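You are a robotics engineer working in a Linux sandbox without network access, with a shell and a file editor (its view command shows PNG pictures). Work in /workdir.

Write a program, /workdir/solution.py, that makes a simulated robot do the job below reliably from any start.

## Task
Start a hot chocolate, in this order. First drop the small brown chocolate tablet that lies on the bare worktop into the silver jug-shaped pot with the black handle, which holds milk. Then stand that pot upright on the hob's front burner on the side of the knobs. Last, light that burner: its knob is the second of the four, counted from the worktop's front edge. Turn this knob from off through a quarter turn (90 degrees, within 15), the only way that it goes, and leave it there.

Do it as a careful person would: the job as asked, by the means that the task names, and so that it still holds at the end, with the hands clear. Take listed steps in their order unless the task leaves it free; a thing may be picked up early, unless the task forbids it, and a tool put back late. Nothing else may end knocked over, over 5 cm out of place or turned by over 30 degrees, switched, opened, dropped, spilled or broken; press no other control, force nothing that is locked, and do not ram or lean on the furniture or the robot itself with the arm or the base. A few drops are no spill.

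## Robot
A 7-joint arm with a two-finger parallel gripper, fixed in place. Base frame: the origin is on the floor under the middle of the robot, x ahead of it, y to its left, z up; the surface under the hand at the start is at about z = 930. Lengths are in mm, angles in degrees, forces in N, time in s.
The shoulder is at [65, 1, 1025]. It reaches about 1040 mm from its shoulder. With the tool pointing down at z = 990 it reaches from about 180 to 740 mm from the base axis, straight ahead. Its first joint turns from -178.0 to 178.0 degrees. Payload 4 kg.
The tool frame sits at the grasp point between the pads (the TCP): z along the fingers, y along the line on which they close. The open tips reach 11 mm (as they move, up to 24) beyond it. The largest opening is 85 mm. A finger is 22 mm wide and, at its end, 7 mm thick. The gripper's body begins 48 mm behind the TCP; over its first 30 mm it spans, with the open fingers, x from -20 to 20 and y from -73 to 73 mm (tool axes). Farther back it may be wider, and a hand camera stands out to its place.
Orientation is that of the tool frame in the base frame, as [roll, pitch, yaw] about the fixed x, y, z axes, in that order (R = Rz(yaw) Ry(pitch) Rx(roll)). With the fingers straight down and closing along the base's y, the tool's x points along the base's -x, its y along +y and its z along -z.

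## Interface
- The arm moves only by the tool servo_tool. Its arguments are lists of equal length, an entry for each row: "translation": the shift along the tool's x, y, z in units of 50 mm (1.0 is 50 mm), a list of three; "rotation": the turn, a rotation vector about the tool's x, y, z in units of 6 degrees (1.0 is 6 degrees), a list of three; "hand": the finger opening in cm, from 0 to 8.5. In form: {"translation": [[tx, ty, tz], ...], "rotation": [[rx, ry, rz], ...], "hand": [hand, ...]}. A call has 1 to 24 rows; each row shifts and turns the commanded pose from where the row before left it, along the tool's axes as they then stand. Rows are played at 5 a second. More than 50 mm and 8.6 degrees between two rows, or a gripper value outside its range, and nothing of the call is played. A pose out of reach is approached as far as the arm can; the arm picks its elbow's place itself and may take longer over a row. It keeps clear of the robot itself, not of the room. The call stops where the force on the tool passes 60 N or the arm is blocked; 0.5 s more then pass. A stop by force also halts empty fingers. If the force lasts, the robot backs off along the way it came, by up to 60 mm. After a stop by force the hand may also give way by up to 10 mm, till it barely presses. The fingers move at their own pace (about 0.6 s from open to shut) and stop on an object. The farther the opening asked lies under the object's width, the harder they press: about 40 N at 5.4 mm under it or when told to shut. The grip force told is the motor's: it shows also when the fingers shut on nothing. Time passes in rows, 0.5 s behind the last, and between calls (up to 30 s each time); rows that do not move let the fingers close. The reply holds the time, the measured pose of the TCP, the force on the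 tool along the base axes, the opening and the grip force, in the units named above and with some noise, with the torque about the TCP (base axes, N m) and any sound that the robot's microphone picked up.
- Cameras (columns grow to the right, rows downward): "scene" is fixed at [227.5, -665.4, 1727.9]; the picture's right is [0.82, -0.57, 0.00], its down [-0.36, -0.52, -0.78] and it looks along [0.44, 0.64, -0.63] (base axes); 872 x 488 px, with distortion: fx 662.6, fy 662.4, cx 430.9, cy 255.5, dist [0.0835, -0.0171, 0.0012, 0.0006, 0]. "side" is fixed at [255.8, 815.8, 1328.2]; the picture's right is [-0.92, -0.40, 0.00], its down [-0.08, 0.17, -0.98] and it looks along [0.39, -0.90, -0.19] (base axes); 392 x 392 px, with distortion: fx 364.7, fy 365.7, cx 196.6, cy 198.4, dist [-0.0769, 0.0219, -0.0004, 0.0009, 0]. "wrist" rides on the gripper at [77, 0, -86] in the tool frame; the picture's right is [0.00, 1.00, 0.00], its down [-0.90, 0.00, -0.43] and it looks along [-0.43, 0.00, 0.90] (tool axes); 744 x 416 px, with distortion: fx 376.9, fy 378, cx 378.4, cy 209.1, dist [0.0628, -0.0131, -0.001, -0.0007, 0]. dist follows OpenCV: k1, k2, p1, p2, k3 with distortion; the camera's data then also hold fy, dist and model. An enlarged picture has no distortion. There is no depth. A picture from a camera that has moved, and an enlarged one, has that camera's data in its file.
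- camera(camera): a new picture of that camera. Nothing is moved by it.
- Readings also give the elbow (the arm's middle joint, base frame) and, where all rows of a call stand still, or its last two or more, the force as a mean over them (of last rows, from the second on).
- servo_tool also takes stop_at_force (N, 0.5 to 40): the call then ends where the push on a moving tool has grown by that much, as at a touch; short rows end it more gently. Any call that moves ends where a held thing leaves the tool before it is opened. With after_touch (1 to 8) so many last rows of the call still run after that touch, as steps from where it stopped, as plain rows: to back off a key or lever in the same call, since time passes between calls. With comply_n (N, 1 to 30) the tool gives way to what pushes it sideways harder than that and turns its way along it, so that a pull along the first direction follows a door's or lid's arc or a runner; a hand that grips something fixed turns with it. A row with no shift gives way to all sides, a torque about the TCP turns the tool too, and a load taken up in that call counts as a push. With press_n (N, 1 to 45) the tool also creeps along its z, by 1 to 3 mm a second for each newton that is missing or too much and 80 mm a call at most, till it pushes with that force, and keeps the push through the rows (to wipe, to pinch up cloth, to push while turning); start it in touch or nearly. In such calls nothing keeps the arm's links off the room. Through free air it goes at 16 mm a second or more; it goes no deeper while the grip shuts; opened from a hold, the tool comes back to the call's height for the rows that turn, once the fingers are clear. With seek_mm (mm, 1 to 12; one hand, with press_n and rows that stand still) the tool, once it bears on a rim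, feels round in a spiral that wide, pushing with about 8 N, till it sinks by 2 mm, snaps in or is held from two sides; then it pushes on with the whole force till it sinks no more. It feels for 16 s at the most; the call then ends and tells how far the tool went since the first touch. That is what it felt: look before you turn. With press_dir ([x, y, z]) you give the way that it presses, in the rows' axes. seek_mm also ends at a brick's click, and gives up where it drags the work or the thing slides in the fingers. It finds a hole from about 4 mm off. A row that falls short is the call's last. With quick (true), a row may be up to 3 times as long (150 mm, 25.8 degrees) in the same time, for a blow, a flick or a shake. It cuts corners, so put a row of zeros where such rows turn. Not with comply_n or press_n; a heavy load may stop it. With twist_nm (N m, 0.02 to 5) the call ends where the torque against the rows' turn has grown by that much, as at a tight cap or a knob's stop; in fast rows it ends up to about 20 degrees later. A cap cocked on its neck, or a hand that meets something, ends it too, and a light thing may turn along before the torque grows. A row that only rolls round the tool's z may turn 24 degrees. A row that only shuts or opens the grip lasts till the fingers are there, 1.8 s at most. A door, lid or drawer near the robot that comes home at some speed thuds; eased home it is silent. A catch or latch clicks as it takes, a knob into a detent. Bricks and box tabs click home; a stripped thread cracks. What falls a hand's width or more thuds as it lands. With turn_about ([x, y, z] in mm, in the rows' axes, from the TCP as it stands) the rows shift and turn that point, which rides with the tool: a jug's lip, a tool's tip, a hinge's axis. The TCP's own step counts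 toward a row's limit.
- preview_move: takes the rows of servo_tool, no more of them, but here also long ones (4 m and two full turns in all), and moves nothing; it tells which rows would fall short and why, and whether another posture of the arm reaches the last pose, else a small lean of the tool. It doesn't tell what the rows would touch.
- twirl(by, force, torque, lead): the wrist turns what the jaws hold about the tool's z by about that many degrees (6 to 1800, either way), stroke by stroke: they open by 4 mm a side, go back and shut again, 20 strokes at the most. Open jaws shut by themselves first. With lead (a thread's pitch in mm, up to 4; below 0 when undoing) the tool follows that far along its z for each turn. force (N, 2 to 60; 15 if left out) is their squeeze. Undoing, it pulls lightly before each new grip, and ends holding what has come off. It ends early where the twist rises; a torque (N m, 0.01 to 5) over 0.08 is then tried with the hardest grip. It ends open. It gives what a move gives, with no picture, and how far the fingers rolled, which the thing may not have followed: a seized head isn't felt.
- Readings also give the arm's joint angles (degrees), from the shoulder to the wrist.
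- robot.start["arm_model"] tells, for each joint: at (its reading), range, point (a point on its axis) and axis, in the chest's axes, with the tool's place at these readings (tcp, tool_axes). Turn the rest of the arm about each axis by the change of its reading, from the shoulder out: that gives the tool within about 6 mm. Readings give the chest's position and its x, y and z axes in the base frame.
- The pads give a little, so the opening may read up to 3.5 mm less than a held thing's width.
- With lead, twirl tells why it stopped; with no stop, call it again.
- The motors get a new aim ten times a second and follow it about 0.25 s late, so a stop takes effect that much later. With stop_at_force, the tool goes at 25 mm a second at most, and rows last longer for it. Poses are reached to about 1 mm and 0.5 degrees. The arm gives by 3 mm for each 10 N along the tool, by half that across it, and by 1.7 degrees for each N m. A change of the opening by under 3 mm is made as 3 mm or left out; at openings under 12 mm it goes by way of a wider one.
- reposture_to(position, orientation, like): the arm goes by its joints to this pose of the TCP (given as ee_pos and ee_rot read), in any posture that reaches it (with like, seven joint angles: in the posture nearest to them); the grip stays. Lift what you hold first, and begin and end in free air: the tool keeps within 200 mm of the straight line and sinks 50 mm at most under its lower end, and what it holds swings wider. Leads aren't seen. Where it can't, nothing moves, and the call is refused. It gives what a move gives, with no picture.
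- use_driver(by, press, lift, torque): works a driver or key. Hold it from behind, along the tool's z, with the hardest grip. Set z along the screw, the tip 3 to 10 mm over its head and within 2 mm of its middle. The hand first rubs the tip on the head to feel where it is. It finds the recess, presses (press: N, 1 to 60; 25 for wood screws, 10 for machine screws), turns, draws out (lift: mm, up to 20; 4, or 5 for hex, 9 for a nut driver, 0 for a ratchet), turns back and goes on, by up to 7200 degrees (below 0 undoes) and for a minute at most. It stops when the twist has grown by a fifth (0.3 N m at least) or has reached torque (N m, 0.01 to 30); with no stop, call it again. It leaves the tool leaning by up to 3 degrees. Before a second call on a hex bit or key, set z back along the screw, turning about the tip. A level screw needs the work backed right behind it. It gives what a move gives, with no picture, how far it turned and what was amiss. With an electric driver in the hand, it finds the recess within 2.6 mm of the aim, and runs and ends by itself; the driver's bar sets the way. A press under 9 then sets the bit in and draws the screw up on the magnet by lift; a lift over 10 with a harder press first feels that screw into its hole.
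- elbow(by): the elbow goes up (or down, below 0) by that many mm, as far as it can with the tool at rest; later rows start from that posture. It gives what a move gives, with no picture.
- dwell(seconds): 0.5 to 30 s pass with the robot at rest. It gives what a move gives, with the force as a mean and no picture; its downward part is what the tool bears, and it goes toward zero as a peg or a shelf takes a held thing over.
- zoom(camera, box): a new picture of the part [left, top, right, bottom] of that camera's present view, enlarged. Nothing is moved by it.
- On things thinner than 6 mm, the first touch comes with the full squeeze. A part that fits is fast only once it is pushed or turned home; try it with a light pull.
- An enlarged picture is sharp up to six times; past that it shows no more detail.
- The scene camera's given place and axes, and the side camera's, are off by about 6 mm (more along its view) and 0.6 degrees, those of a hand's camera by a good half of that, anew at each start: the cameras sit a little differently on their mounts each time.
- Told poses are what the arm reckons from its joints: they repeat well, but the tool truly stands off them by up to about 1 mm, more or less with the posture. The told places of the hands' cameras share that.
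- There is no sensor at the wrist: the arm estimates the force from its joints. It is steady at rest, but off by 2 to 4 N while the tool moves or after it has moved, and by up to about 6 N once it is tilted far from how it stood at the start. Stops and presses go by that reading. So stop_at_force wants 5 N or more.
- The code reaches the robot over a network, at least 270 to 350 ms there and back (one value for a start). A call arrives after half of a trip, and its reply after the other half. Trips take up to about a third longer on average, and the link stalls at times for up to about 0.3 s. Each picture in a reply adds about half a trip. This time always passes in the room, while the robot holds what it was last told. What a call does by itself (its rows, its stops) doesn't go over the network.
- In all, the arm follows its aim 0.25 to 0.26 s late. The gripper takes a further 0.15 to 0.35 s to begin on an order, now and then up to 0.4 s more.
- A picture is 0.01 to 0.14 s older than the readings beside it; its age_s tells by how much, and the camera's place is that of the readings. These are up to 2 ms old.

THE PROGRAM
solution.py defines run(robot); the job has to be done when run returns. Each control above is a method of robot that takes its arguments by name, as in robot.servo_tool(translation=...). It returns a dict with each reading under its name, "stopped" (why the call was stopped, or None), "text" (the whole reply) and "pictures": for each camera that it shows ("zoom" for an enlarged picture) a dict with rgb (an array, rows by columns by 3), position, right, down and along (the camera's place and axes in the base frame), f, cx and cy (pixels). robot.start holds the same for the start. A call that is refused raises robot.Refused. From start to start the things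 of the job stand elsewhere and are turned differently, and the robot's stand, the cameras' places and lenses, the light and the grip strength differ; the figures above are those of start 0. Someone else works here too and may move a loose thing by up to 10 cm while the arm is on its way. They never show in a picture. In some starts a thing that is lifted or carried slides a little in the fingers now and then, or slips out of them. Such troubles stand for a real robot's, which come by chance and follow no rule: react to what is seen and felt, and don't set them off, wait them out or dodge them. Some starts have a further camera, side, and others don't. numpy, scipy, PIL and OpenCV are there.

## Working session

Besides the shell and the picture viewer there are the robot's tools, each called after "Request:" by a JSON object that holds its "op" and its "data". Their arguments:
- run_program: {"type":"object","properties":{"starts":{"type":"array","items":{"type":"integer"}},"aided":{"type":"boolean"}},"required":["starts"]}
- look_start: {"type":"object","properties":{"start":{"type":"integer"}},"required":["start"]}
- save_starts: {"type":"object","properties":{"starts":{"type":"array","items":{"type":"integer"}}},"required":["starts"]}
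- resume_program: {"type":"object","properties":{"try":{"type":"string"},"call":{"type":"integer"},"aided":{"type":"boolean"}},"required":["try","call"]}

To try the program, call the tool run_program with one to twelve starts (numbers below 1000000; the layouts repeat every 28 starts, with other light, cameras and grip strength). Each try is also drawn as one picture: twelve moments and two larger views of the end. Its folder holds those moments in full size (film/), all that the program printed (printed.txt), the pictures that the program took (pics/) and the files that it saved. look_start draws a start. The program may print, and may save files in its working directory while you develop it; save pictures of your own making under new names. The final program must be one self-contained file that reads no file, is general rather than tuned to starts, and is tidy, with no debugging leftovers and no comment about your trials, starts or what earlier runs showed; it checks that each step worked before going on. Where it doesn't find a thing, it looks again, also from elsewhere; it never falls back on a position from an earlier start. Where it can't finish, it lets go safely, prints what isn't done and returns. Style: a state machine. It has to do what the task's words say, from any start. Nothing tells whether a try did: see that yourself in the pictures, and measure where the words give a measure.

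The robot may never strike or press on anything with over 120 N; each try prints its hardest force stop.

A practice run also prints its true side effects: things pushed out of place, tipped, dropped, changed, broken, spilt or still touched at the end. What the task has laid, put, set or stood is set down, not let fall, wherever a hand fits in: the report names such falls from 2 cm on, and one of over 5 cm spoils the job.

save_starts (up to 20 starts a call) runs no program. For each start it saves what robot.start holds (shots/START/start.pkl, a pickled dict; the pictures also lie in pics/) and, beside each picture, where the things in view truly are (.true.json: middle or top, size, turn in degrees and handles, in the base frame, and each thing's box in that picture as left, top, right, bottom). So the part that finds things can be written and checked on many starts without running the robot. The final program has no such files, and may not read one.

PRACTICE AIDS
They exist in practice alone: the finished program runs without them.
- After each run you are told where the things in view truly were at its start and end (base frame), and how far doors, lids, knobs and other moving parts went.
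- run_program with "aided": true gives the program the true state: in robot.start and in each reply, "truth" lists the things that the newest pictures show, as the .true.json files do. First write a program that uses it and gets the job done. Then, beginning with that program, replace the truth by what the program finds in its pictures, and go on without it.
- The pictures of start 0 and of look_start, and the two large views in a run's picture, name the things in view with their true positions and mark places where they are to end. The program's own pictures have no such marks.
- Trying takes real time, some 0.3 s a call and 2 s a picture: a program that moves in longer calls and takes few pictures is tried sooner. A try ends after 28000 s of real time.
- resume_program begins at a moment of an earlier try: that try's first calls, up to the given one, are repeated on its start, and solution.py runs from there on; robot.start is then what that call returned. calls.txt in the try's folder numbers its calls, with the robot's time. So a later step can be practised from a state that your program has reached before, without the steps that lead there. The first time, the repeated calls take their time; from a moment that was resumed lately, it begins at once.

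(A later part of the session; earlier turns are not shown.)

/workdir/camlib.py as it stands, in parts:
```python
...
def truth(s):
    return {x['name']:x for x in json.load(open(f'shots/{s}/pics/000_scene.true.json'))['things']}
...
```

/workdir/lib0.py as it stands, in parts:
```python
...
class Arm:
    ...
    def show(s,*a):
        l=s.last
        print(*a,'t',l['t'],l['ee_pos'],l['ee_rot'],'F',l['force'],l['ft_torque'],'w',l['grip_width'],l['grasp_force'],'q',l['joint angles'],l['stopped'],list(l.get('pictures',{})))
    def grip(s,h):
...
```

View /workdir/v/a.png

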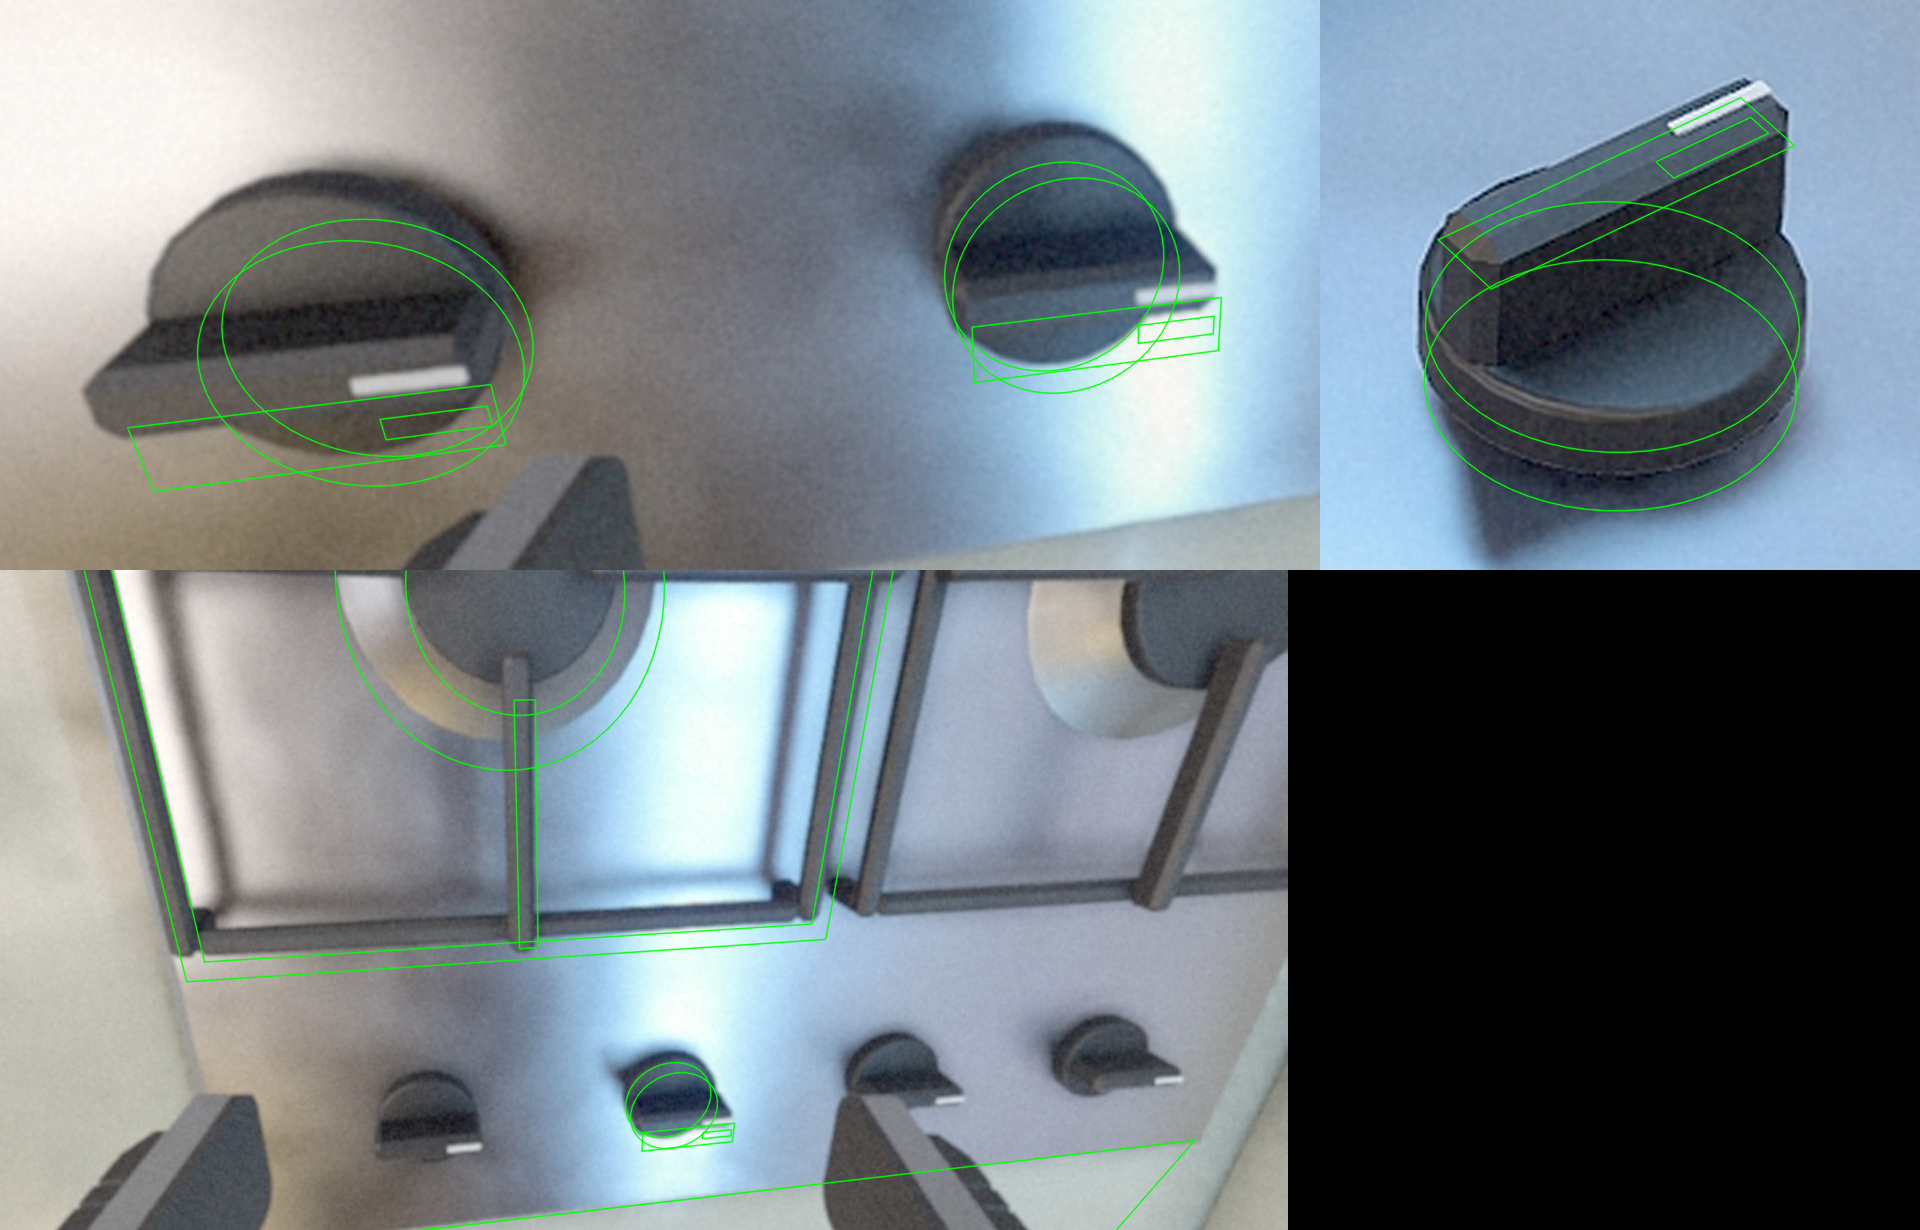

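```bash
mkdir -p /workdir/src; cd /workdir/src; cat > a_head.py <<'E'
"""Start a hot chocolate: tablet into the pot, pot onto the burner, knob a quarter turn.

Lengths are in mm and angles in degrees. A tool pose is the vector
[x, y, z, spin, lean_x, lean_y]: spin is the bearing of the hand camera and lean is the
way the fingers slant from straight down. The hob's frame has its origin under the target
burner, x toward the wall and y away from the knobs.
"""
import itertools
from collections import Counter
from dataclasses import dataclass

import cv2
import numpy as np
from scipy.ndimage import map_coordinates
from scipy.optimize import minimize
from scipy.spatial.transform import Rotation

# Heights of the surfaces, and the shapes of the things.
WORKTOP_Z = 930.0
GRATE_Z = 980.0
BURNERS = [(0, 0), (230, 0), (0, 230), (230, 230)]
KNOBS = [(-35, -190), (65, -190), (165, -190), (265, -190)]
TARGET_KNOB = KNOBS[1]
KNOB_DISC_Z = 950.0
KNOB_TOP_Z = 967.0
QUARTER_TURN = 90.0
POT_HEIGHT = 166.0
RIM_RADIUS = 55.0
RIM_FLARE = 11.0
POT_PROFILE = np.array([(54, 0), (64, 35), (61, 75), (46.5, 120), (55.5, 166)])
POT_HANDLE = np.array([(62, 141), (78, 139), (93, 135), (105, 124), (106, 105),
                       (106, 85), (105, 66), (95, 54), (78, 50)])
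TABLET_SIZE = (36.0, 28.0, 20.0)

# Fixed furniture as boxes (low corner, high corner) in the hob's frame.
FURNITURE = np.array([
    [(-45, -2000, 1510), (500, 2000, 2400)],     # wall cabinets
    [(-75, -2000, 1570), (500, 2000, 2400)],     # their door knobs
    [(112, -1400, 1160), (500, -462, 1240)],     # dish rack
    [(385, -2000, 0), (900, 2000, 2400)],        # wall
    [(255, -1200, 0), (500, -660, 1160)],        # jar and tap
    [(140, 120, 0), (320, 340, 1110)],           # pan on the rear burner
], float)
SURFACES = np.array([
    [(-295, -2000, 0), (500, 2000, WORKTOP_Z)],
    [(-108, -108, 0), (338, 338, GRATE_Z)],
    [(-55, -210, 0), (285, -170, KNOB_TOP_Z)],
], float)

# The arm.
SHOULDER = np.array([60.0, 0.0, 1025.0])
UPPER_ARM, FOREARM, WRIST_TO_TCP = 421.0, 314.5, 309.5
SHUT_TIP = 24.0
FULL_OPEN = 85.0
HOME = np.array([340.0, 0.0, 1185.0, 0.0, 0.0, 0.0])
HOME_JOINTS = [0, -5, 0, 85, 0, 100, 0]


class Trouble(Exception):
    """A step did not work out."""


def wrap(angle):
    return (angle + 180.0) % 360.0 - 180.0


def heading(angle):
    return np.stack([np.cos(np.radians(angle)), np.sin(np.radians(angle))], -1)


def bearing(vector):
    vector = np.asarray(vector)
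    return np.degrees(np.arctan2(vector[..., 1], vector[..., 0]))


def unit(vectors):
    return vectors / np.maximum(np.linalg.norm(vectors, axis=-1, keepdims=True), 1e-9)


def about_z(angle):
    c, s = heading(angle)
    return np.array([[c, -s, 0], [s, c, 0], [0, 0, 1]])


def combinations(*choices):
    """Every combination of the choices, as one array for each of them."""
    return np.array(list(itertools.product(*choices)), float).T


@dataclass
class Hob:
    xy: np.ndarray
    yaw: float

    def to_base(self, points):
        return np.asarray(points, float) @ about_z(self.yaw).T + np.append(self.xy, 0)

    def from_base(self, points):
        return (np.asarray(points, float) - np.append(self.xy, 0)) @ about_z(self.yaw)


@dataclass
class Pot:
    xy: np.ndarray
    foot: float
    handle: float

    @property
    def mouth(self):
        return np.append(self.xy, self.foot + POT_HEIGHT)

    def handle_points(self):
        return np.c_[self.xy + POT_HANDLE[:, :1] * heading(self.handle), self.foot + POT_HANDLE[:, 1]]


@dataclass
class Tablet:
    centre: np.ndarray
    yaw: float
    size: tuple
E
cat > c_motion.py <<'E'


# ---------------------------------------------------------------- poses and clearance

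def make_poses(at, spin, lean):
    at, lean = np.atleast_2d(at), np.atleast_2d(lean)
    poses = np.zeros((max(len(at), np.size(spin), len(lean)), 6))
    poses[:, :3], poses[:, 3], poses[:, 4:] = at, spin, lean
    return poses


def lean_rotation(lean):
    return Rotation.from_rotvec(lean[..., [1, 0, 0]] * [1, -1, 0], degrees=True)


def tool_axes(poses):
    spin = Rotation.from_rotvec(poses[..., 3:4] * [0, 0, 1], degrees=True)
    return (lean_rotation(poses[..., 4:]) * spin).as_matrix() * [1, -1, -1]


def backed_off(poses, distance):
    moved = poses.copy()
    moved[..., :3] -= distance * tool_axes(poses)[..., 2]
    return moved


def turned_about(pose, xy, angle):
    """The pose carried rigidly round a vertical axis."""
    turn = about_z(angle)[:2, :2]
    return np.r_[xy + turn @ (pose[:2] - xy), pose[2], pose[3] + angle, turn @ pose[4:]]


def outward(points):
    return bearing(np.asarray(points)[..., :2] - SHOULDER[:2])


def effort(a, b):
    """The length of a move, with a degree counted as 3 mm."""
    return np.linalg.norm((a - b) * [1, 1, 1, 3, 3, 3], axis=-1)


def between(a, b, spacing=15.0):
    return np.linspace(a, b, int(effort(a, b) / spacing) + 2)


def hand_spheres(opening):
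    """The hand as spheres (x, y, z, radius) in the tool frame, the four finger spheres first."""
    half = opening / 2
    paired = [(0, half + 2, 8, 11), (0, half + 5, -12, 12), (0, 0.6 * half + 20, -38, 17),
              (0, 0.2 * half + 44, -60, 20), (55, 25, -150, 25)]
    single = [(0, 0, -80, 38), (0, 0, -115, 42), (0, 0, -160, 46), (0, 0, -210, 46), (0, 0, -260, 46),
              (0, 0, -WRIST_TO_TCP, 52), (85, 0, -95, 25), (-55, 0, -105, 28)]
    return np.array([(x, side * y, z, r) for x, y, z, r in paired for side in (1, -1)] + single)


def arm_shape(poses):
    """Wrist and elbow places with the elbow up, and the degrees left before a joint's limit."""
    axes = tool_axes(poses)
    along = axes[..., 2]
    wrist = poses[:, :3] - WRIST_TO_TCP * along
    span = np.linalg.norm(wrist - SHOULDER, axis=1, keepdims=True)
    ahead = (wrist - SHOULDER) / span
    above = unit([0, 0, 1] - ahead * ahead[:, 2:])
    rise = np.arccos(np.clip((UPPER_ARM ** 2 + span ** 2 - FOREARM ** 2) / (2 * UPPER_ARM * span), -1, 1))
    elbow = SHOULDER + UPPER_ARM * (ahead * np.cos(rise) + above * np.sin(rise))
    forearm = unit(wrist - elbow)
    bend = np.degrees(np.arccos(np.clip(np.sum(forearm * unit(elbow - SHOULDER), 1), -1, 1)))
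    pitch = np.degrees(np.arccos(np.clip(np.sum(forearm * along, 1), -1, 1)))
    roll = np.degrees(np.arctan2(np.sum(forearm * axes[..., 1], 1), np.sum(forearm * axes[..., 0], 1)))
    nominal = poses[:, 3] - outward(wrist)
    roll = nominal + wrap(roll - nominal)
    slack = np.min([bend - 27, 138 - bend, pitch - 18, 113 - pitch, 160 - np.abs(roll)], axis=0)
    return wrist, elbow, slack


def box_distance(points, boxes):
    outside = np.maximum(boxes[:, 0] - points[..., None, :], points[..., None, :] - boxes[:, 1])
    return (np.linalg.norm(np.maximum(outside, 0), axis=-1) + np.minimum(outside.max(-1), 0)).min(-1)


def pot_distance(points, pot):
    radial = np.linalg.norm(points[..., :2] - pot.xy, axis=-1)
    gaps = []
    for radius, top in ((64, 80), (56, POT_HEIGHT)):
        side, over = radial - radius, points[..., 2] - pot.foot - top
        gaps.append(np.hypot(np.maximum(side, 0), np.maximum(over, 0)) + np.minimum(np.maximum(side, over), 0))
    gaps.append(np.linalg.norm(points[..., None, :] - pot.handle_points(), axis=-1).min(-1) - 11)
    return np.min(gaps, axis=0)


class Room:
    """What the arm has to keep clear of, and ways round it."""

    def __init__(self):
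        self.hob = None
        self.pot = None

    def clearance(self, poses, opening, fingers=True, pot=True):
        """The least gap to anything at each pose; negative also where the arm does not reach."""
        poses = np.atleast_2d(poses)
        spheres = hand_spheres(opening)[0 if fingers else 4:]
        wrist, elbow, slack = arm_shape(poses)
        hand = poses[:, None, :3] + np.einsum("nij,kj->nki", tool_axes(poses), spheres[:, :3])
        links = [wrist + (elbow - wrist) * share for share in np.linspace(0.2, 1, 5)]
        points = np.concatenate([hand, np.stack(links, 1)], 1)
        gaps = np.full(points.shape[:2], 200.0)
        if self.hob is not None:
            gaps = np.minimum(gaps, box_distance(self.hob.from_base(points), np.r_[FURNITURE, SURFACES]))
        if self.pot is not None and pot:
            gaps = np.minimum(gaps, pot_distance(points, self.pot))
        gap = (gaps - np.r_[spheres[:, 3], [50.0] * len(links)]).min(1)
        return np.where(slack < 0, np.minimum(gap, slack), gap)

    def overhead(self, pose, opening):
        """Clear poses above and inward of a pose, the nearest first."""
        top = self.pot.mouth[2] if self.pot is not None else WORKTOP_Z + POT_HEIGHT
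        heights = {max(pose[2], z) for z in (1060.0, top + 50, top + 75)}
        back, lean, z = combinations(range(0, 321, 40), range(0, 46, 9), sorted(heights))
        way = heading(outward(pose))
        poses = make_poses(np.c_[pose[:2] - back[:, None] * way, z], pose[3], lean[:, None] * way)
        poses = poses[self.clearance(poses, opening) > 20]
        return poses[np.argsort(effort(poses, pose))]

    def route(self, start, goal, opening):
        """Waypoints of a clear way from start to goal."""
        end_gaps = self.clearance(np.array([start, goal]), opening)

        def free(a, b):
            poses = between(a, b)
            needed = np.min([np.full(len(poses), 18.0)]
                            + [gap - 3 + 0.1 * effort(poses, end) for gap, end in zip(end_gaps, (start, goal))], 0)
            return np.all(self.clearance(poses, opening) > needed)

        if free(start, goal):
            return [goal]
        exits, entries = ([via for via in self.overhead(end, opening)[:60] if free(end, via)][:24:2]
                          for end in (start, goal))
        hub = make_poses(HOME[:3], (start[3] + goal[3]) / 2, (0, 0))[0]
        options = [[via] for via in exits + entries]
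        options += [[a] + middle + [b] for a in exits for b in entries for middle in ([], [hub])]
        options.sort(key=lambda vias: effort(np.array([start] + vias), np.array(vias + [goal])).sum())
        for vias in options:
            if all(free(a, b) for a, b in zip([start] + vias, vias + [goal])):
                return vias + [goal]
        raise Trouble("there is no clear way for the arm")


# ---------------------------------------------------------------- moving

class Arm:
    """Moves the tool through poses and keeps the newest readings."""

    def __init__(self, robot, room):
        self.robot = robot
        self.room = room
        self.reading = robot.start
        self.asked_opening = min(self.width, FULL_OPEN)

    @property
    def position(self):
        return np.array(self.reading["ee_pos"], float)

    @property
    def axes(self):
        return Rotation.from_euler("xyz", self.reading["ee_rot"], degrees=True).as_matrix()

    @property
    def width(self):
        return self.reading["grip_width"]

    @property
    def force(self):
        return np.array(self.reading["force"], float)

    @property
    def pose(self):
        axes = self.axes
        lean = unit(axes[:2, 2]) * np.degrees(np.arccos(np.clip(-axes[2, 2], -1, 1)))
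        spin = bearing(lean_rotation(lean).inv().apply(axes[:, 0]))
        nominal = outward(self.position) + self.reading["joint angles"][6]
        return np.r_[self.position, nominal + wrap(spin - nominal), lean]

    def play(self, poses, **options):
        """One call of the servo through these poses, a row for each."""
        places = np.vstack([self.position, poses[:, :3]])
        frames = np.concatenate([[self.axes], tool_axes(poses)])
        shifts = np.einsum("nji,nj->ni", frames[:-1], np.diff(places, axis=0))
        turns = Rotation.from_matrix(frames[:-1].transpose(0, 2, 1) @ frames[1:]).as_rotvec(degrees=True)
        self.reading = self.robot.servo_tool(
            translation=(shifts / 50).tolist(), rotation=(turns / 6).tolist(),
            hand=[self.asked_opening / 10] * len(poses), **options)
        return self.reading["stopped"]

    def follow(self, waypoints, step=40.0, turn=7.5, **options):
        """Go through the waypoints, easing in and out. Returns why it stopped, or None."""
        path = np.vstack([self.pose, waypoints])
        legs = np.diff(path, axis=0)
        turning = np.hypot(legs[:, 3], np.linalg.norm(legs[:, 4:], axis=1)) * 1.1
        marks = np.r_[0, np.cumsum(np.maximum(np.linalg.norm(legs[:, :3], axis=1) / step, turning / turn) + 1e-6)]
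        ends = np.linspace(0, marks[-1], int(marks[-1] / 22) + 2)
        for begin, end in zip(ends, ends[1:]):
            count = int(np.ceil(end - begin)) + 2
            pace = np.minimum(np.minimum(np.arange(1, count + 1), np.arange(count, 0, -1)), 3)
            stations = begin + (end - begin) * np.cumsum(pace) / pace.sum()
            stopped = self.play(np.stack([np.interp(stations, marks, column) for column in path.T], 1), **options)
            if stopped:
                return stopped
        return None

    def move(self, waypoints, **options):
        """Follow waypoints in free air, where any stop or shortfall is trouble."""
        stopped = self.follow(waypoints, **options)
        if stopped:
            raise Trouble(f"the arm was stopped ({stopped})")
        if np.linalg.norm(self.position - np.atleast_2d(waypoints)[-1][:3]) > 15:
            raise Trouble("the arm fell short of its aim")

    def travel(self, goal, **options):
        self.move(self.room.route(self.pose, goal, max(self.width, self.asked_opening)), **options)

    def grip(self, opening):
        """Set the fingers with the arm at rest and return the width that they end at."""
        self.asked_opening = opening
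        self.reading = self.robot.servo_tool(
            translation=[[0, 0, 0]] * 3, rotation=[[0, 0, 0]] * 3, hand=[opening / 10] * 3)
        return self.width

    def rest(self, seconds=0.5):
        self.reading = self.robot.dwell(seconds=seconds)

    def unfold(self):
        """Draw back from the worktop and take the elbow-up posture that the planning assumes."""
        lifted = self.pose
        lifted[2] = max(lifted[2], HOME[2] - 30)
        inward = lifted.copy()
        inward[:3] = np.r_[HOME[0] * unit(lifted[:2]), HOME[2]]
        self.follow([lifted, inward])
        orientation = Rotation.from_matrix(tool_axes(HOME)).as_euler("xyz", degrees=True)
        self.reading = self.robot.reposture_to(
            position=HOME[:3].tolist(), orientation=orientation.tolist(), like=HOME_JOINTS)
E
cat > d_plan.py <<'E'


# ---------------------------------------------------------------- choosing poses

CAMERA_AT = np.array([77.0, 0.0, -86.0])
RIM_GRIP_DEPTH = 15.0
RIM_OPENING = 40.0
RIM_SAG = 3.0
CARRY_GAP = 20.0
KNOB_OPENING = 36.0


def cheapest(poses, cost, gap, what, least=2.0, plenty=25.0):
    """The clear pose of least cost; a narrow gap counts as cost too."""
    if not np.any(gap > least):
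        raise Trouble(f"no clear pose {what}")
    return poses[np.argmin(np.where(gap > least, cost + 2 * np.maximum(plenty - gap, 0), np.inf))]


def viewing_pose(room, target, distance, spin, opening, spin_range=0):
    """A pose whose fingers point at the target from about that distance."""
    lean, extra, swing = combinations(range(0, 56, 5), (0, -20, 30, 60), np.linspace(-spin_range, spin_range, 5))
    poses = make_poses(target, spin + swing, lean[:, None] * heading(outward(target)))
    poses = backed_off(poses, (distance + extra)[:, None])
    cost = lean + np.abs(extra) + 0.2 * np.abs(swing)
    return cheapest(poses, cost, room.clearance(poses, opening), "to look from", least=12.0, plenty=30.0)


def tablet_grasp(room, tablet, present_spin):
    """The grasp pose, and the width of the tablet between the fingers."""
    quarter, skew, tilt, roll = combinations(range(-4, 5), (0, -8, 8, -16, 16), range(-50, 51, 5), (0, -6, 6))
    spin = wrap(tablet.yaw) + 90 * quarter + skew
    lean = tilt[:, None] * heading(spin) + roll[:, None] * heading(spin + 90)
    width = np.where(quarter % 2 == 0, tablet.size[1], tablet.size[0])
    poses = make_poses(tablet.centre, spin, lean)
    poses = poses[:, :]
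    slant = np.radians(np.abs(tilt))
    lowest = 22 * np.cos(slant) + 11 * np.sin(slant) + 25 * np.sin(np.radians(np.abs(roll)))
    height = lowest + 3 - tablet.size[2] / 2
    poses = backed_off(poses, np.minimum(height / np.cos(slant), 16)[:, None])
    poses[:, 2] = tablet.centre[2] + height
    usable = arm_shape(poses)[2] > 0
    poses, width = poses[usable], width[usable]
    cost = (np.abs(tilt) + 3 * np.abs(roll) + 1.5 * np.abs(skew) + 0.15 * np.abs(spin - present_spin))[usable]
    cost += 1.5 * (width - tablet.size[1])
    opening = tablet.size[0] + 24
    gap = np.min([room.clearance(poses, opening, fingers=False), room.clearance(backed_off(poses, 35), opening),
                  room.clearance(backed_off(poses, 80), opening)], axis=0)
    best = cheapest(np.c_[poses, width], cost, gap, "to take the tablet", plenty=18.0)
    return best[:6], best[6]


def rim_grip(pot_xy, foot, side, hand, flare):
    """The pose that pinches the pot's wall at the bearing side; hand (1 or -1) picks the camera's side."""
    side = np.atleast_1d(side)
    radius = RIM_RADIUS - 0.5 - RIM_GRIP_DEPTH * np.tan(np.radians(RIM_FLARE))
    at = np.c_[pot_xy + radius * heading(side), np.full(len(side), foot + POT_HEIGHT - RIM_GRIP_DEPTH)]
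    spin = outward(at) + wrap(side + 90 * hand - outward(at))
    return make_poses(at, spin, -flare * heading(side))


def carry_poses(start, from_xy, to_xy, turn):
    """The tool's poses while the held pot moves level from one place to another and turns."""
    poses = np.array([turned_about(start, from_xy, turn * share) for share in np.linspace(0, 1, 12)])
    poses[:, :2] += np.linspace(0, 1, 12)[:, None] * (to_xy - from_xy)
    return poses


def knob_turn(room, at, start_angle, end_angle):
    """The poses in which the shut fingers turn the knob's blade from one angle to another."""
    options = []
    for flip, lean, way in combinations((0, -180, 180), range(0, 25, 3), (0, -30, 30, -60, 60)).T:
        spins = room.hob.yaw + flip + np.linspace(start_angle, end_angle, 7)
        height = KNOB_DISC_Z + SHUT_TIP + 2 + 11 * np.sin(np.radians(lean))
        lean_to = heading(outward(at) + way)
        place = np.append(at - lean_to * (height - KNOB_TOP_Z + 7) * np.tan(np.radians(lean)), height)
        poses = make_poses(place, spins, lean * lean_to)
        gap = min(room.clearance(poses, KNOB_OPENING, fingers=False).min(),
                  room.clearance(backed_off(poses[[0, -1]], 50), KNOB_OPENING).min())
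        options.append((poses, 2 * lean + 0.05 * abs(way), gap))
    poses, cost, gap = (np.array(column) for column in zip(*options))
    return cheapest(poses, cost, gap, "to turn the knob")


def pot_plan(room, pot, present_spin):
    """Where to pinch the rim, and how far to turn the pot on its way to the burner."""
    hob = room.hob
    knob_bearing = hob.yaw + bearing(TARGET_KNOB)
    options = []
    for offset, hand in combinations(range(-90, 91, 10), (1, -1)).T:
        side = outward(pot.xy) + 180 + offset
        grasp = rim_grip(pot.xy, pot.foot, side, hand, RIM_FLARE)
        if abs(wrap(side - pot.handle)) < 40:
            continue
        pick_gap = room.clearance(np.r_[grasp, backed_off(grasp, 60)], RIM_OPENING, pot=False).min()
        lifted = rim_grip(pot.xy, GRATE_Z + CARRY_GAP, side, hand, RIM_FLARE + RIM_SAG)[0]
        for end_offset in range(-60, 61, 10):
            turn = wrap(outward(hob.xy) - outward(pot.xy)) + end_offset - offset
            gap = room.clearance(carry_poses(lifted, pot.xy, hob.xy, turn), 0, pot=False).min()
            handle_off_knob = abs(wrap(pot.handle + turn - knob_bearing))
            handle_off_pan = abs(wrap(pot.handle + turn - hob.yaw - 90))
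            cost = (0.3 * abs(offset) + 0.6 * abs(end_offset) + 0.1 * abs(turn)
                    + 0.05 * abs(grasp[0, 3] - present_spin) + max(70 - handle_off_knob, 0))
            options.append((np.r_[grasp[0], turn], cost, min(gap, pick_gap)))
    plans, cost, gap = (np.array(column) for column in zip(*options))
    best = cheapest(plans, cost, gap, "to carry the pot")
    return best[:6], best[6]
E
cd ..; cat > plantest.py <<'E'
import numpy as np,pickle,time
src=''.join(open(f'src/{n}.py').read() for n in ('a_head','c_motion','d_plan'));exec(src)
from camlib import truth
np.set_printoptions(precision=0,suppress=True,linewidth=200)
def things(s):
    T=truth(s);b=T['front right burner'];p=T['chocolate pot'];t=T['chocolate tablet']
    return Hob(np.array(b['top'][:2]),wrap(b['yaw']+180)),Pot(np.array(p['centre'][:2])+26.5*heading(p['yaw']),930.,wrap(p['yaw']+180)),Tablet(np.array(t['centre']),t['yaw'],TABLET_SIZE)
if __name__=='__main__':
  for s in range(28):
    t0=time.time();room=Room();room.hob,room.pot,tab=things(s);hob=room.hob;pot=room.pot
    tg=hob.to_base([40,-110,965]);o=outward(tg)
    v1=viewing_pose(room,tg,170,o+90,85);v2=viewing_pose(room,tg,170,o-90,85)
    n=[len(room.route(HOME,v1,85)),len(room.route(v1,v2,85))]
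    g,w=tablet_grasp(room,tab,0);pre=backed_off(g,80);n.append(len(room.route(v2,pre,60)))
    vp=viewing_pose(room,pot.mouth,75,g[3],28,60);n.append(len(room.route(pre,vp,28)))
    pg,turn=pot_plan(room,pot,vp[3]);n.append(len(room.route(vp,backed_off(pg,60),40)))
    room.pot=Pot(hob.xy,980.,pot.handle+turn)
    k=knob_turn(room,hob.to_base([*TARGET_KNOB,0])[:2],0,90)
    print(s,'v',v1[3:],v2[3:],'tab',g[2:],w,'skew',round(wrap((g[3]-tab.yaw)*4)/4),room.clearance(g,60,fingers=False),'pot',pg[3:],round(turn),'h',round(wrap(room.pot.handle-hob.yaw)),'knob',k[0][2:],room.clearance(k,36,fingers=False).min().round(),n,round(time.time()-t0,1))
E
python3 plantest.py
```

```text
0 v [98. 15.  2.] [-82.  15.   2.] tab [957. -16.  38. -11.] 36.0 skew 0 [39.] pot [66. 10. -4.] 42 h 105 knob [978.   0.   9.   0.] 26.0 [1, 1, 2, 2, 1] 0.7
1 v [104.  15.   4.] [-76.  15.   4.] tab [956.   1.  50.   1.] 36.0 skew 0 [23.] pot [79. 11. -2.] 36 h 163 knob [976.   0.   0.   0.] 30.0 [1, 1, 2, 2, 1] 0.6
2 v [103.  15.   3.] [-77.  15.   3.] tab [955. -76.   0.   0.] 28.0 skew 0 [46.] pot [ 14.   3. -11.] 100 h 5 knob [977.   0.   3.   0.] 29.0 [1, 1, 2, 1, 1] 0.8
3 v [99. 15.  2.] [-81.  15.   2.] tab [955. -49.   0.   0.] 28.0 skew 0 [46.] pot [-91.  11.  -0.] 2 h -135 knob [976.   0.   0.   0.] 30.0 [1, 1, 3, 1, 1] 0.7
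4 v [99. 15.  2.] [-81.  15.   2.] tab [956. -78.   1.  -5.] 28.0 skew 0 [47.] pot [-112.   10.   -4.] 41 h 16 knob [977.   0.   3.   0.] 29.0 [1, 1, 2, 2, 1] 0.9
5 v [99. 15.  2.] [-81.  15.   2.] tab [956. -22.  -5.   2.] 28.0 skew 0 [47.] pot [-57.   9.   6.] -12 h 159 knob [976.   0.   0.   0.] 30.0 [1, 1, 1, 2, 1] 0.6
6 v [ 45.  11. -11.] [-135.   11.  -11.] tab [956. -52.   3.  -4.] 28.0 skew 0 [47.] pot [ 13.   2. -11.] 43 h 105 knob [977. -45.   4.  -5.] 28.0 [1, 1, 2, 2, 1] 0.9
7 v [99. 15.  2.] [-81.  15.   2.] tab [958. -58. -13.  21.] 28.0 skew 0 [45.] pot [-104.   11.   -3.] 33 h 33 knob [977.   0.   3.   0.] 29.0 [1, 1, 2, 2, 1] 0.8
8 v [98. 15.  2.] [-82.  15.   2.] tab [956.  21.   5.   2.] 28.0 skew 0 [47.] pot [-39.   7.   9.] -33 h 155 knob [978.   0.   9.   0.] 26.0 [1, 1, 1, 2, 1] 0.5
9 v [102.  15.   3.] [-78.  15.   3.] tab [956. -36.  40. -29.] 36.0 skew 8 [23.] pot [-100.   11.   -2.] 31 h 48 knob [978.   0.   9.   1.] 26.0 [1, 1, 2, 1, 1] 0.6
10 v [104.  15.   4.] [-76.  15.   4.] tab [955. -42.   0.   0.] 28.0 skew 0 [46.] pot [-59.   9.   6.] -5 h 157 knob [976.   0.   0.   0.] 30.0 [1, 1, 1, 2, 1] 0.5
11 v [99. 15.  2.] [-81.  15.   2.] tab [956.  25.  45.  21.] 28.0 skew -8 [23.] pot [90. 11. -0.] 19 h 154 knob [977.   0.   3.   0.] 29.0 [1, 1, 2, 2, 1] 0.6
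12 v [94. 15.  1.] [-86.  15.   1.] tab [956. -55.  -3.   4.] 28.0 skew 0 [47.] pot [-114.   10.   -4.] 38 h 64 knob [977.   0.   3.  -0.] 29.0 [1, 1, 2, 2, 1] 0.9
13 v [99. 15.  2.] [-81.  15.   2.] tab [957.  10.  10.   2.] 36.0 skew 0 [24.] pot [33.  6. -9.] 78 h 4 knob [976.   0.   0.   0.] 30.0 [1, 1, 1, 1, 1] 0.6
14 v [94. 15.  1.] [-86.  15.   1.] tab [955. -56.   0.   0.] 28.0 skew 0 [46.] pot [-135.    8.   -8.] 61 h 2 knob [976.   0.   0.  -0.] 30.0 [1, 1, 2, 2, 1] 0.9
15 v [147.   8.  13.] [-33.   8.  13.] tab [956.  -3.  50.  -3.] 28.0 skew 0 [23.] pot [46.  8. -8.] 111 h 2 knob [977.  45.   4.   5.] 28.0 [1, 1, 1, 2, 1] 0.6
16 v [103.  15.   3.] [-77.  15.   3.] tab [955.  38.   0.   0.] 28.0 skew 0 [46.] pot [67. 10. -4.] 46 h 61 knob [977.   0.   3.   0.] 29.0 [1, 1, 2, 2, 1] 1.0
17 v [102.  15.   3.] [-78.  15.   3.] tab [956. -39.  39. -31.] 28.0 skew 0 [23.] pot [-110.   10.   -4.] 42 h 161 knob [978.   0.   9.   1.] 26.0 [1, 1, 1, 2, 1] 0.5
18 v [94. 15.  1.] [-86.  15.   1.] tab [957.  -6.  10.  -1.] 36.0 skew 0 [47.] pot [69. 10. -4.] 34 h 34 knob [978.   0.   9.  -0.] 26.0 [1, 1, 1, 2, 1] 0.7
19 v [99. 15.  2.] [-81.  15.   2.] tab [957.   3.  35.   2.] 36.0 skew 0 [41.] pot [67. 10. -4.] 43 h 96 knob [977.   0.   3.   0.] 29.0 [1, 1, 1, 1, 1] 0.5
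20 v [99. 15.  2.] [-81.  15.   2.] tab [957.  -5.  40.  -3.] 28.0 skew 0 [39.] pot [  6.   1. -11.] 105 h -1 knob [976.   0.   0.   0.] 30.0 [1, 1, 2, 2, 1] 0.7
21 v [98. 15.  2.] [-82.  15.   2.] tab [957. -32.   8.  -5.] 28.0 skew 0 [47.] pot [-113.   10.   -4.] 41 h 77 knob [978.   0.   9.   0.] 26.0 [1, 1, 3, 1, 1] 0.8
22 v [102.  15.   3.] [-78.  15.   3.] tab [956.  -8.   5.  -1.] 36.0 skew 0 [47.] pot [71. 10. -4.] 41 h 36 knob [978.   0.   9.   1.] 26.0 [1, 1, 3, 1, 1] 0.9
23 v [98. 15.  2.] [-82.  15.   2.] tab [956.  15.   5.   1.] 28.0 skew 0 [47.] pot [86. 11. -1.] -8 h -142 knob [978.   0.   9.   0.] 26.0 [1, 1, 3, 1, 1] 0.7
24 v [103.  15.   3.] [-77.  15.   3.] tab [956.  -3.  50.  -3.] 36.0 skew 0 [23.] pot [70. 10. -4.] 43 h 90 knob [977.   0.   3.   0.] 29.0 [1, 1, 1, 1, 1] 0.5
25 v [99. 15.  2.] [-81.  15.   2.] tab [955.  71.   0.   0.] 28.0 skew 0 [46.] pot [45.  8. -8.] 64 h 3 knob [977.   0.   3.   0.] 29.0 [1, 1, 1, 2, 1] 0.7
26 v [103.  15.   3.] [-77.  15.   3.] tab [955.  -5.   0.   0.] 36.0 skew 0 [46.] pot [73. 11. -3.] 40 h 31 knob [977.   0.   3.   0.] 29.0 [1, 1, 3, 2, 1] 1.0
27 v [104.  15.   4.] [-76.  15.   4.] tab [956.  42.  37.  33.] 28.0 skew 0 [23.] pot [75. 11. -3.] 41 h 13 knob [976.   0.   0.   0.] 30.0 [1, 1, 2, 1, 1] 0.6
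```

```bash
cd /workdir/src; cat > aided_job.py <<'E'

import pickle
class Dev:
    def __init__(s,robot):
        s.robot=robot;s.room=Room();s.arm=Arm(robot,s.room);s.n=0;s.known={}
    def log(s,*a):
        l=s.arm.reading
        print(*a,'t',l['t'],s.arm.pose.round(1).tolist(),'F',l['force'],l['ft_torque'],'w',l['grip_width'],l['grasp_force'],'q',l['joint angles'],l['stopped'],[x for x in l['text'].split('\n') if x.split(':')[0] not in ('t','ee_pos','ee_rot','force','ft_torque','grip_width','grasp_force','joint angles','elbow','chest position','chest axes',"joints allow a turn about the tool's z of")])
    def see(s,cam,label):
        r=s.robot.camera(camera=cam)
        for x in r['truth']:
            old=s.known.get(x['name'])
            if old and 'choc' in x['name'] and old['centre']!=x['centre']: print('   truth',label,x['name'],x['centre'],x['yaw'],x['tilt'])
            s.known[x['name']]=x
        s.n+=1
        pickle.dump(dict(pic=r['pictures'][cam],truth=dict(s.known),label=label,cam=cam,reading={k:v for k,v in s.arm.reading.items() if k not in('pictures','truth')}),open(f'v{s.n:02d}_{label}.pkl','wb'))
        T=s.known;b=T['front right burner'];p=T['chocolate pot'];t=T['chocolate tablet']
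        s.room.hob=Hob(np.array(b['top'][:2]),wrap(b['yaw']+180))
        s.room.pot=Pot(np.array(p['centre'][:2])+26.5*heading(p['yaw']),p['foot_top_z'][0],wrap(p['yaw']+180))
        s.tab=Tablet(np.array(t['centre']),t['yaw'],TABLET_SIZE)
    def run(s):
        arm,room=s.arm,s.room
        arm.unfold();s.log('home');s.see('scene','home');hob=room.hob
        tg=hob.to_base([40,-110,965]);o=outward(tg)
        for k in (90,-90):
            arm.travel(viewing_pose(room,tg,170,o+k,85));s.log('hob');s.see('wrist','hob')
        arm.travel(viewing_pose(room,room.pot.mouth,75,arm.pose[3],85,60));s.log('potview');s.see('wrist','potview')
        for attempt in range(3):
            for k in range(4):
                g,w=tablet_grasp(room,s.tab,arm.pose[3]);old=s.tab.centre;arm.asked_opening=w+24
                arm.travel(backed_off(g,80));s.log('pre');s.see('wrist','tabpre')
                if np.linalg.norm(old-s.tab.centre)>3: continue
                arm.move([backed_off(g,35)]);s.see('wrist','tabnear')
                if np.linalg.norm(old-s.tab.centre)<3: break
            arm.follow([g],step=12,stop_at_force=12);s.log('at');arm.grip(0);s.log('grip')
            up=g.copy();up[2]+=25
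            st=arm.follow([up],step=15);s.log('lift');s.see('wrist','tabheld')
            try:
                for k in range(3):
                    old=room.pot.xy
                    arm.travel(viewing_pose(room,room.pot.mouth,65,arm.pose[3],28,60));s.log('over');s.see('wrist','over')
                    if np.linalg.norm(old-room.pot.xy)<3:break
                p=arm.pose;p=make_poses(room.pot.mouth-[0,0,5],p[3],p[4:]*.5)[0]
                arm.move([p],step=15);s.log('in');s.see('wrist','in')
                if arm.width<10: raise Trouble('lost')
                break
            except Trouble as e:
                s.log('TROUBLE',e);s.see('scene','lost');arm.grip(60)
                if np.linalg.norm(s.tab.centre[:2]-room.pot.xy)<50: break
        arm.grip(w+10);s.log('drop');p=arm.pose;p[2]+=70
        arm.move([p],step=25);s.see('wrist','dropped')
        for attempt in range(3):
            for k in range(3):
                pot=room.pot;g,turn=pot_plan(room,pot,arm.pose[3]);arm.asked_opening=RIM_OPENING
                arm.travel(backed_off(g,70));s.log('prepot');s.see('wrist','prepot')
                if np.linalg.norm(pot.xy-room.pot.xy)<3:break
            arm.follow([g],step=15,stop_at_force=12);s.log('atpot');arm.grip(0);s.log('grip');s.see('wrist','gripped')
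            up=g.copy();up[2]+=GRATE_Z+CARRY_GAP-pot.foot;up[4:]*=14/11
            st=arm.follow([up],step=15);s.log('lift');s.see('wrist','lifted')
            if not st:
                st=arm.follow(carry_poses(up,pot.xy,hob.xy,turn),step=22,turn=5);s.log('carried');s.see('wrist','carried')
            if not st: break
            s.see('scene','potlost');arm.grip(40);p=arm.pose;p[2]+=30;arm.follow([p])
            if s.known['chocolate pot']['tilt']>10: return
        p=arm.pose;p[2]-=35
        arm.follow([p],step=4,stop_at_force=7);s.log('down');s.see('wrist','down')
        arm.grip(RIM_OPENING);s.log('open')
        p=backed_off(arm.pose,50);p[4:]*=1.4;arm.follow([p],step=15);s.log('off');s.see('wrist','placed')
        kxy=hob.to_base([*TARGET_KNOB,0])[:2];K=knob_turn(room,kxy,0,90);arm.asked_opening=KNOB_OPENING
        arm.travel(backed_off(K[0],50));s.log('preknob');s.see('wrist','knob0');s.see('scene','placedscene')
        arm.follow([K[0]],step=12,stop_at_force=10);s.log('atknob');arm.grip(0);s.log('grip')
        arm.follow(K[1:4],turn=5);s.log('turn');arm.follow(K[4:],turn=5);s.log('turn')
        arm.grip(KNOB_OPENING);arm.follow([backed_off(K[-1],50)]);s.see('wrist','knob1')
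        arm.travel(room.overhead(arm.pose,40)[0]);s.log('end')
def run(robot): Dev(robot).run()
E
cd ..; cat src/a_head.py src/c_motion.py src/d_plan.py src/aided_job.py > solution.py
```

```text
(no output)
```

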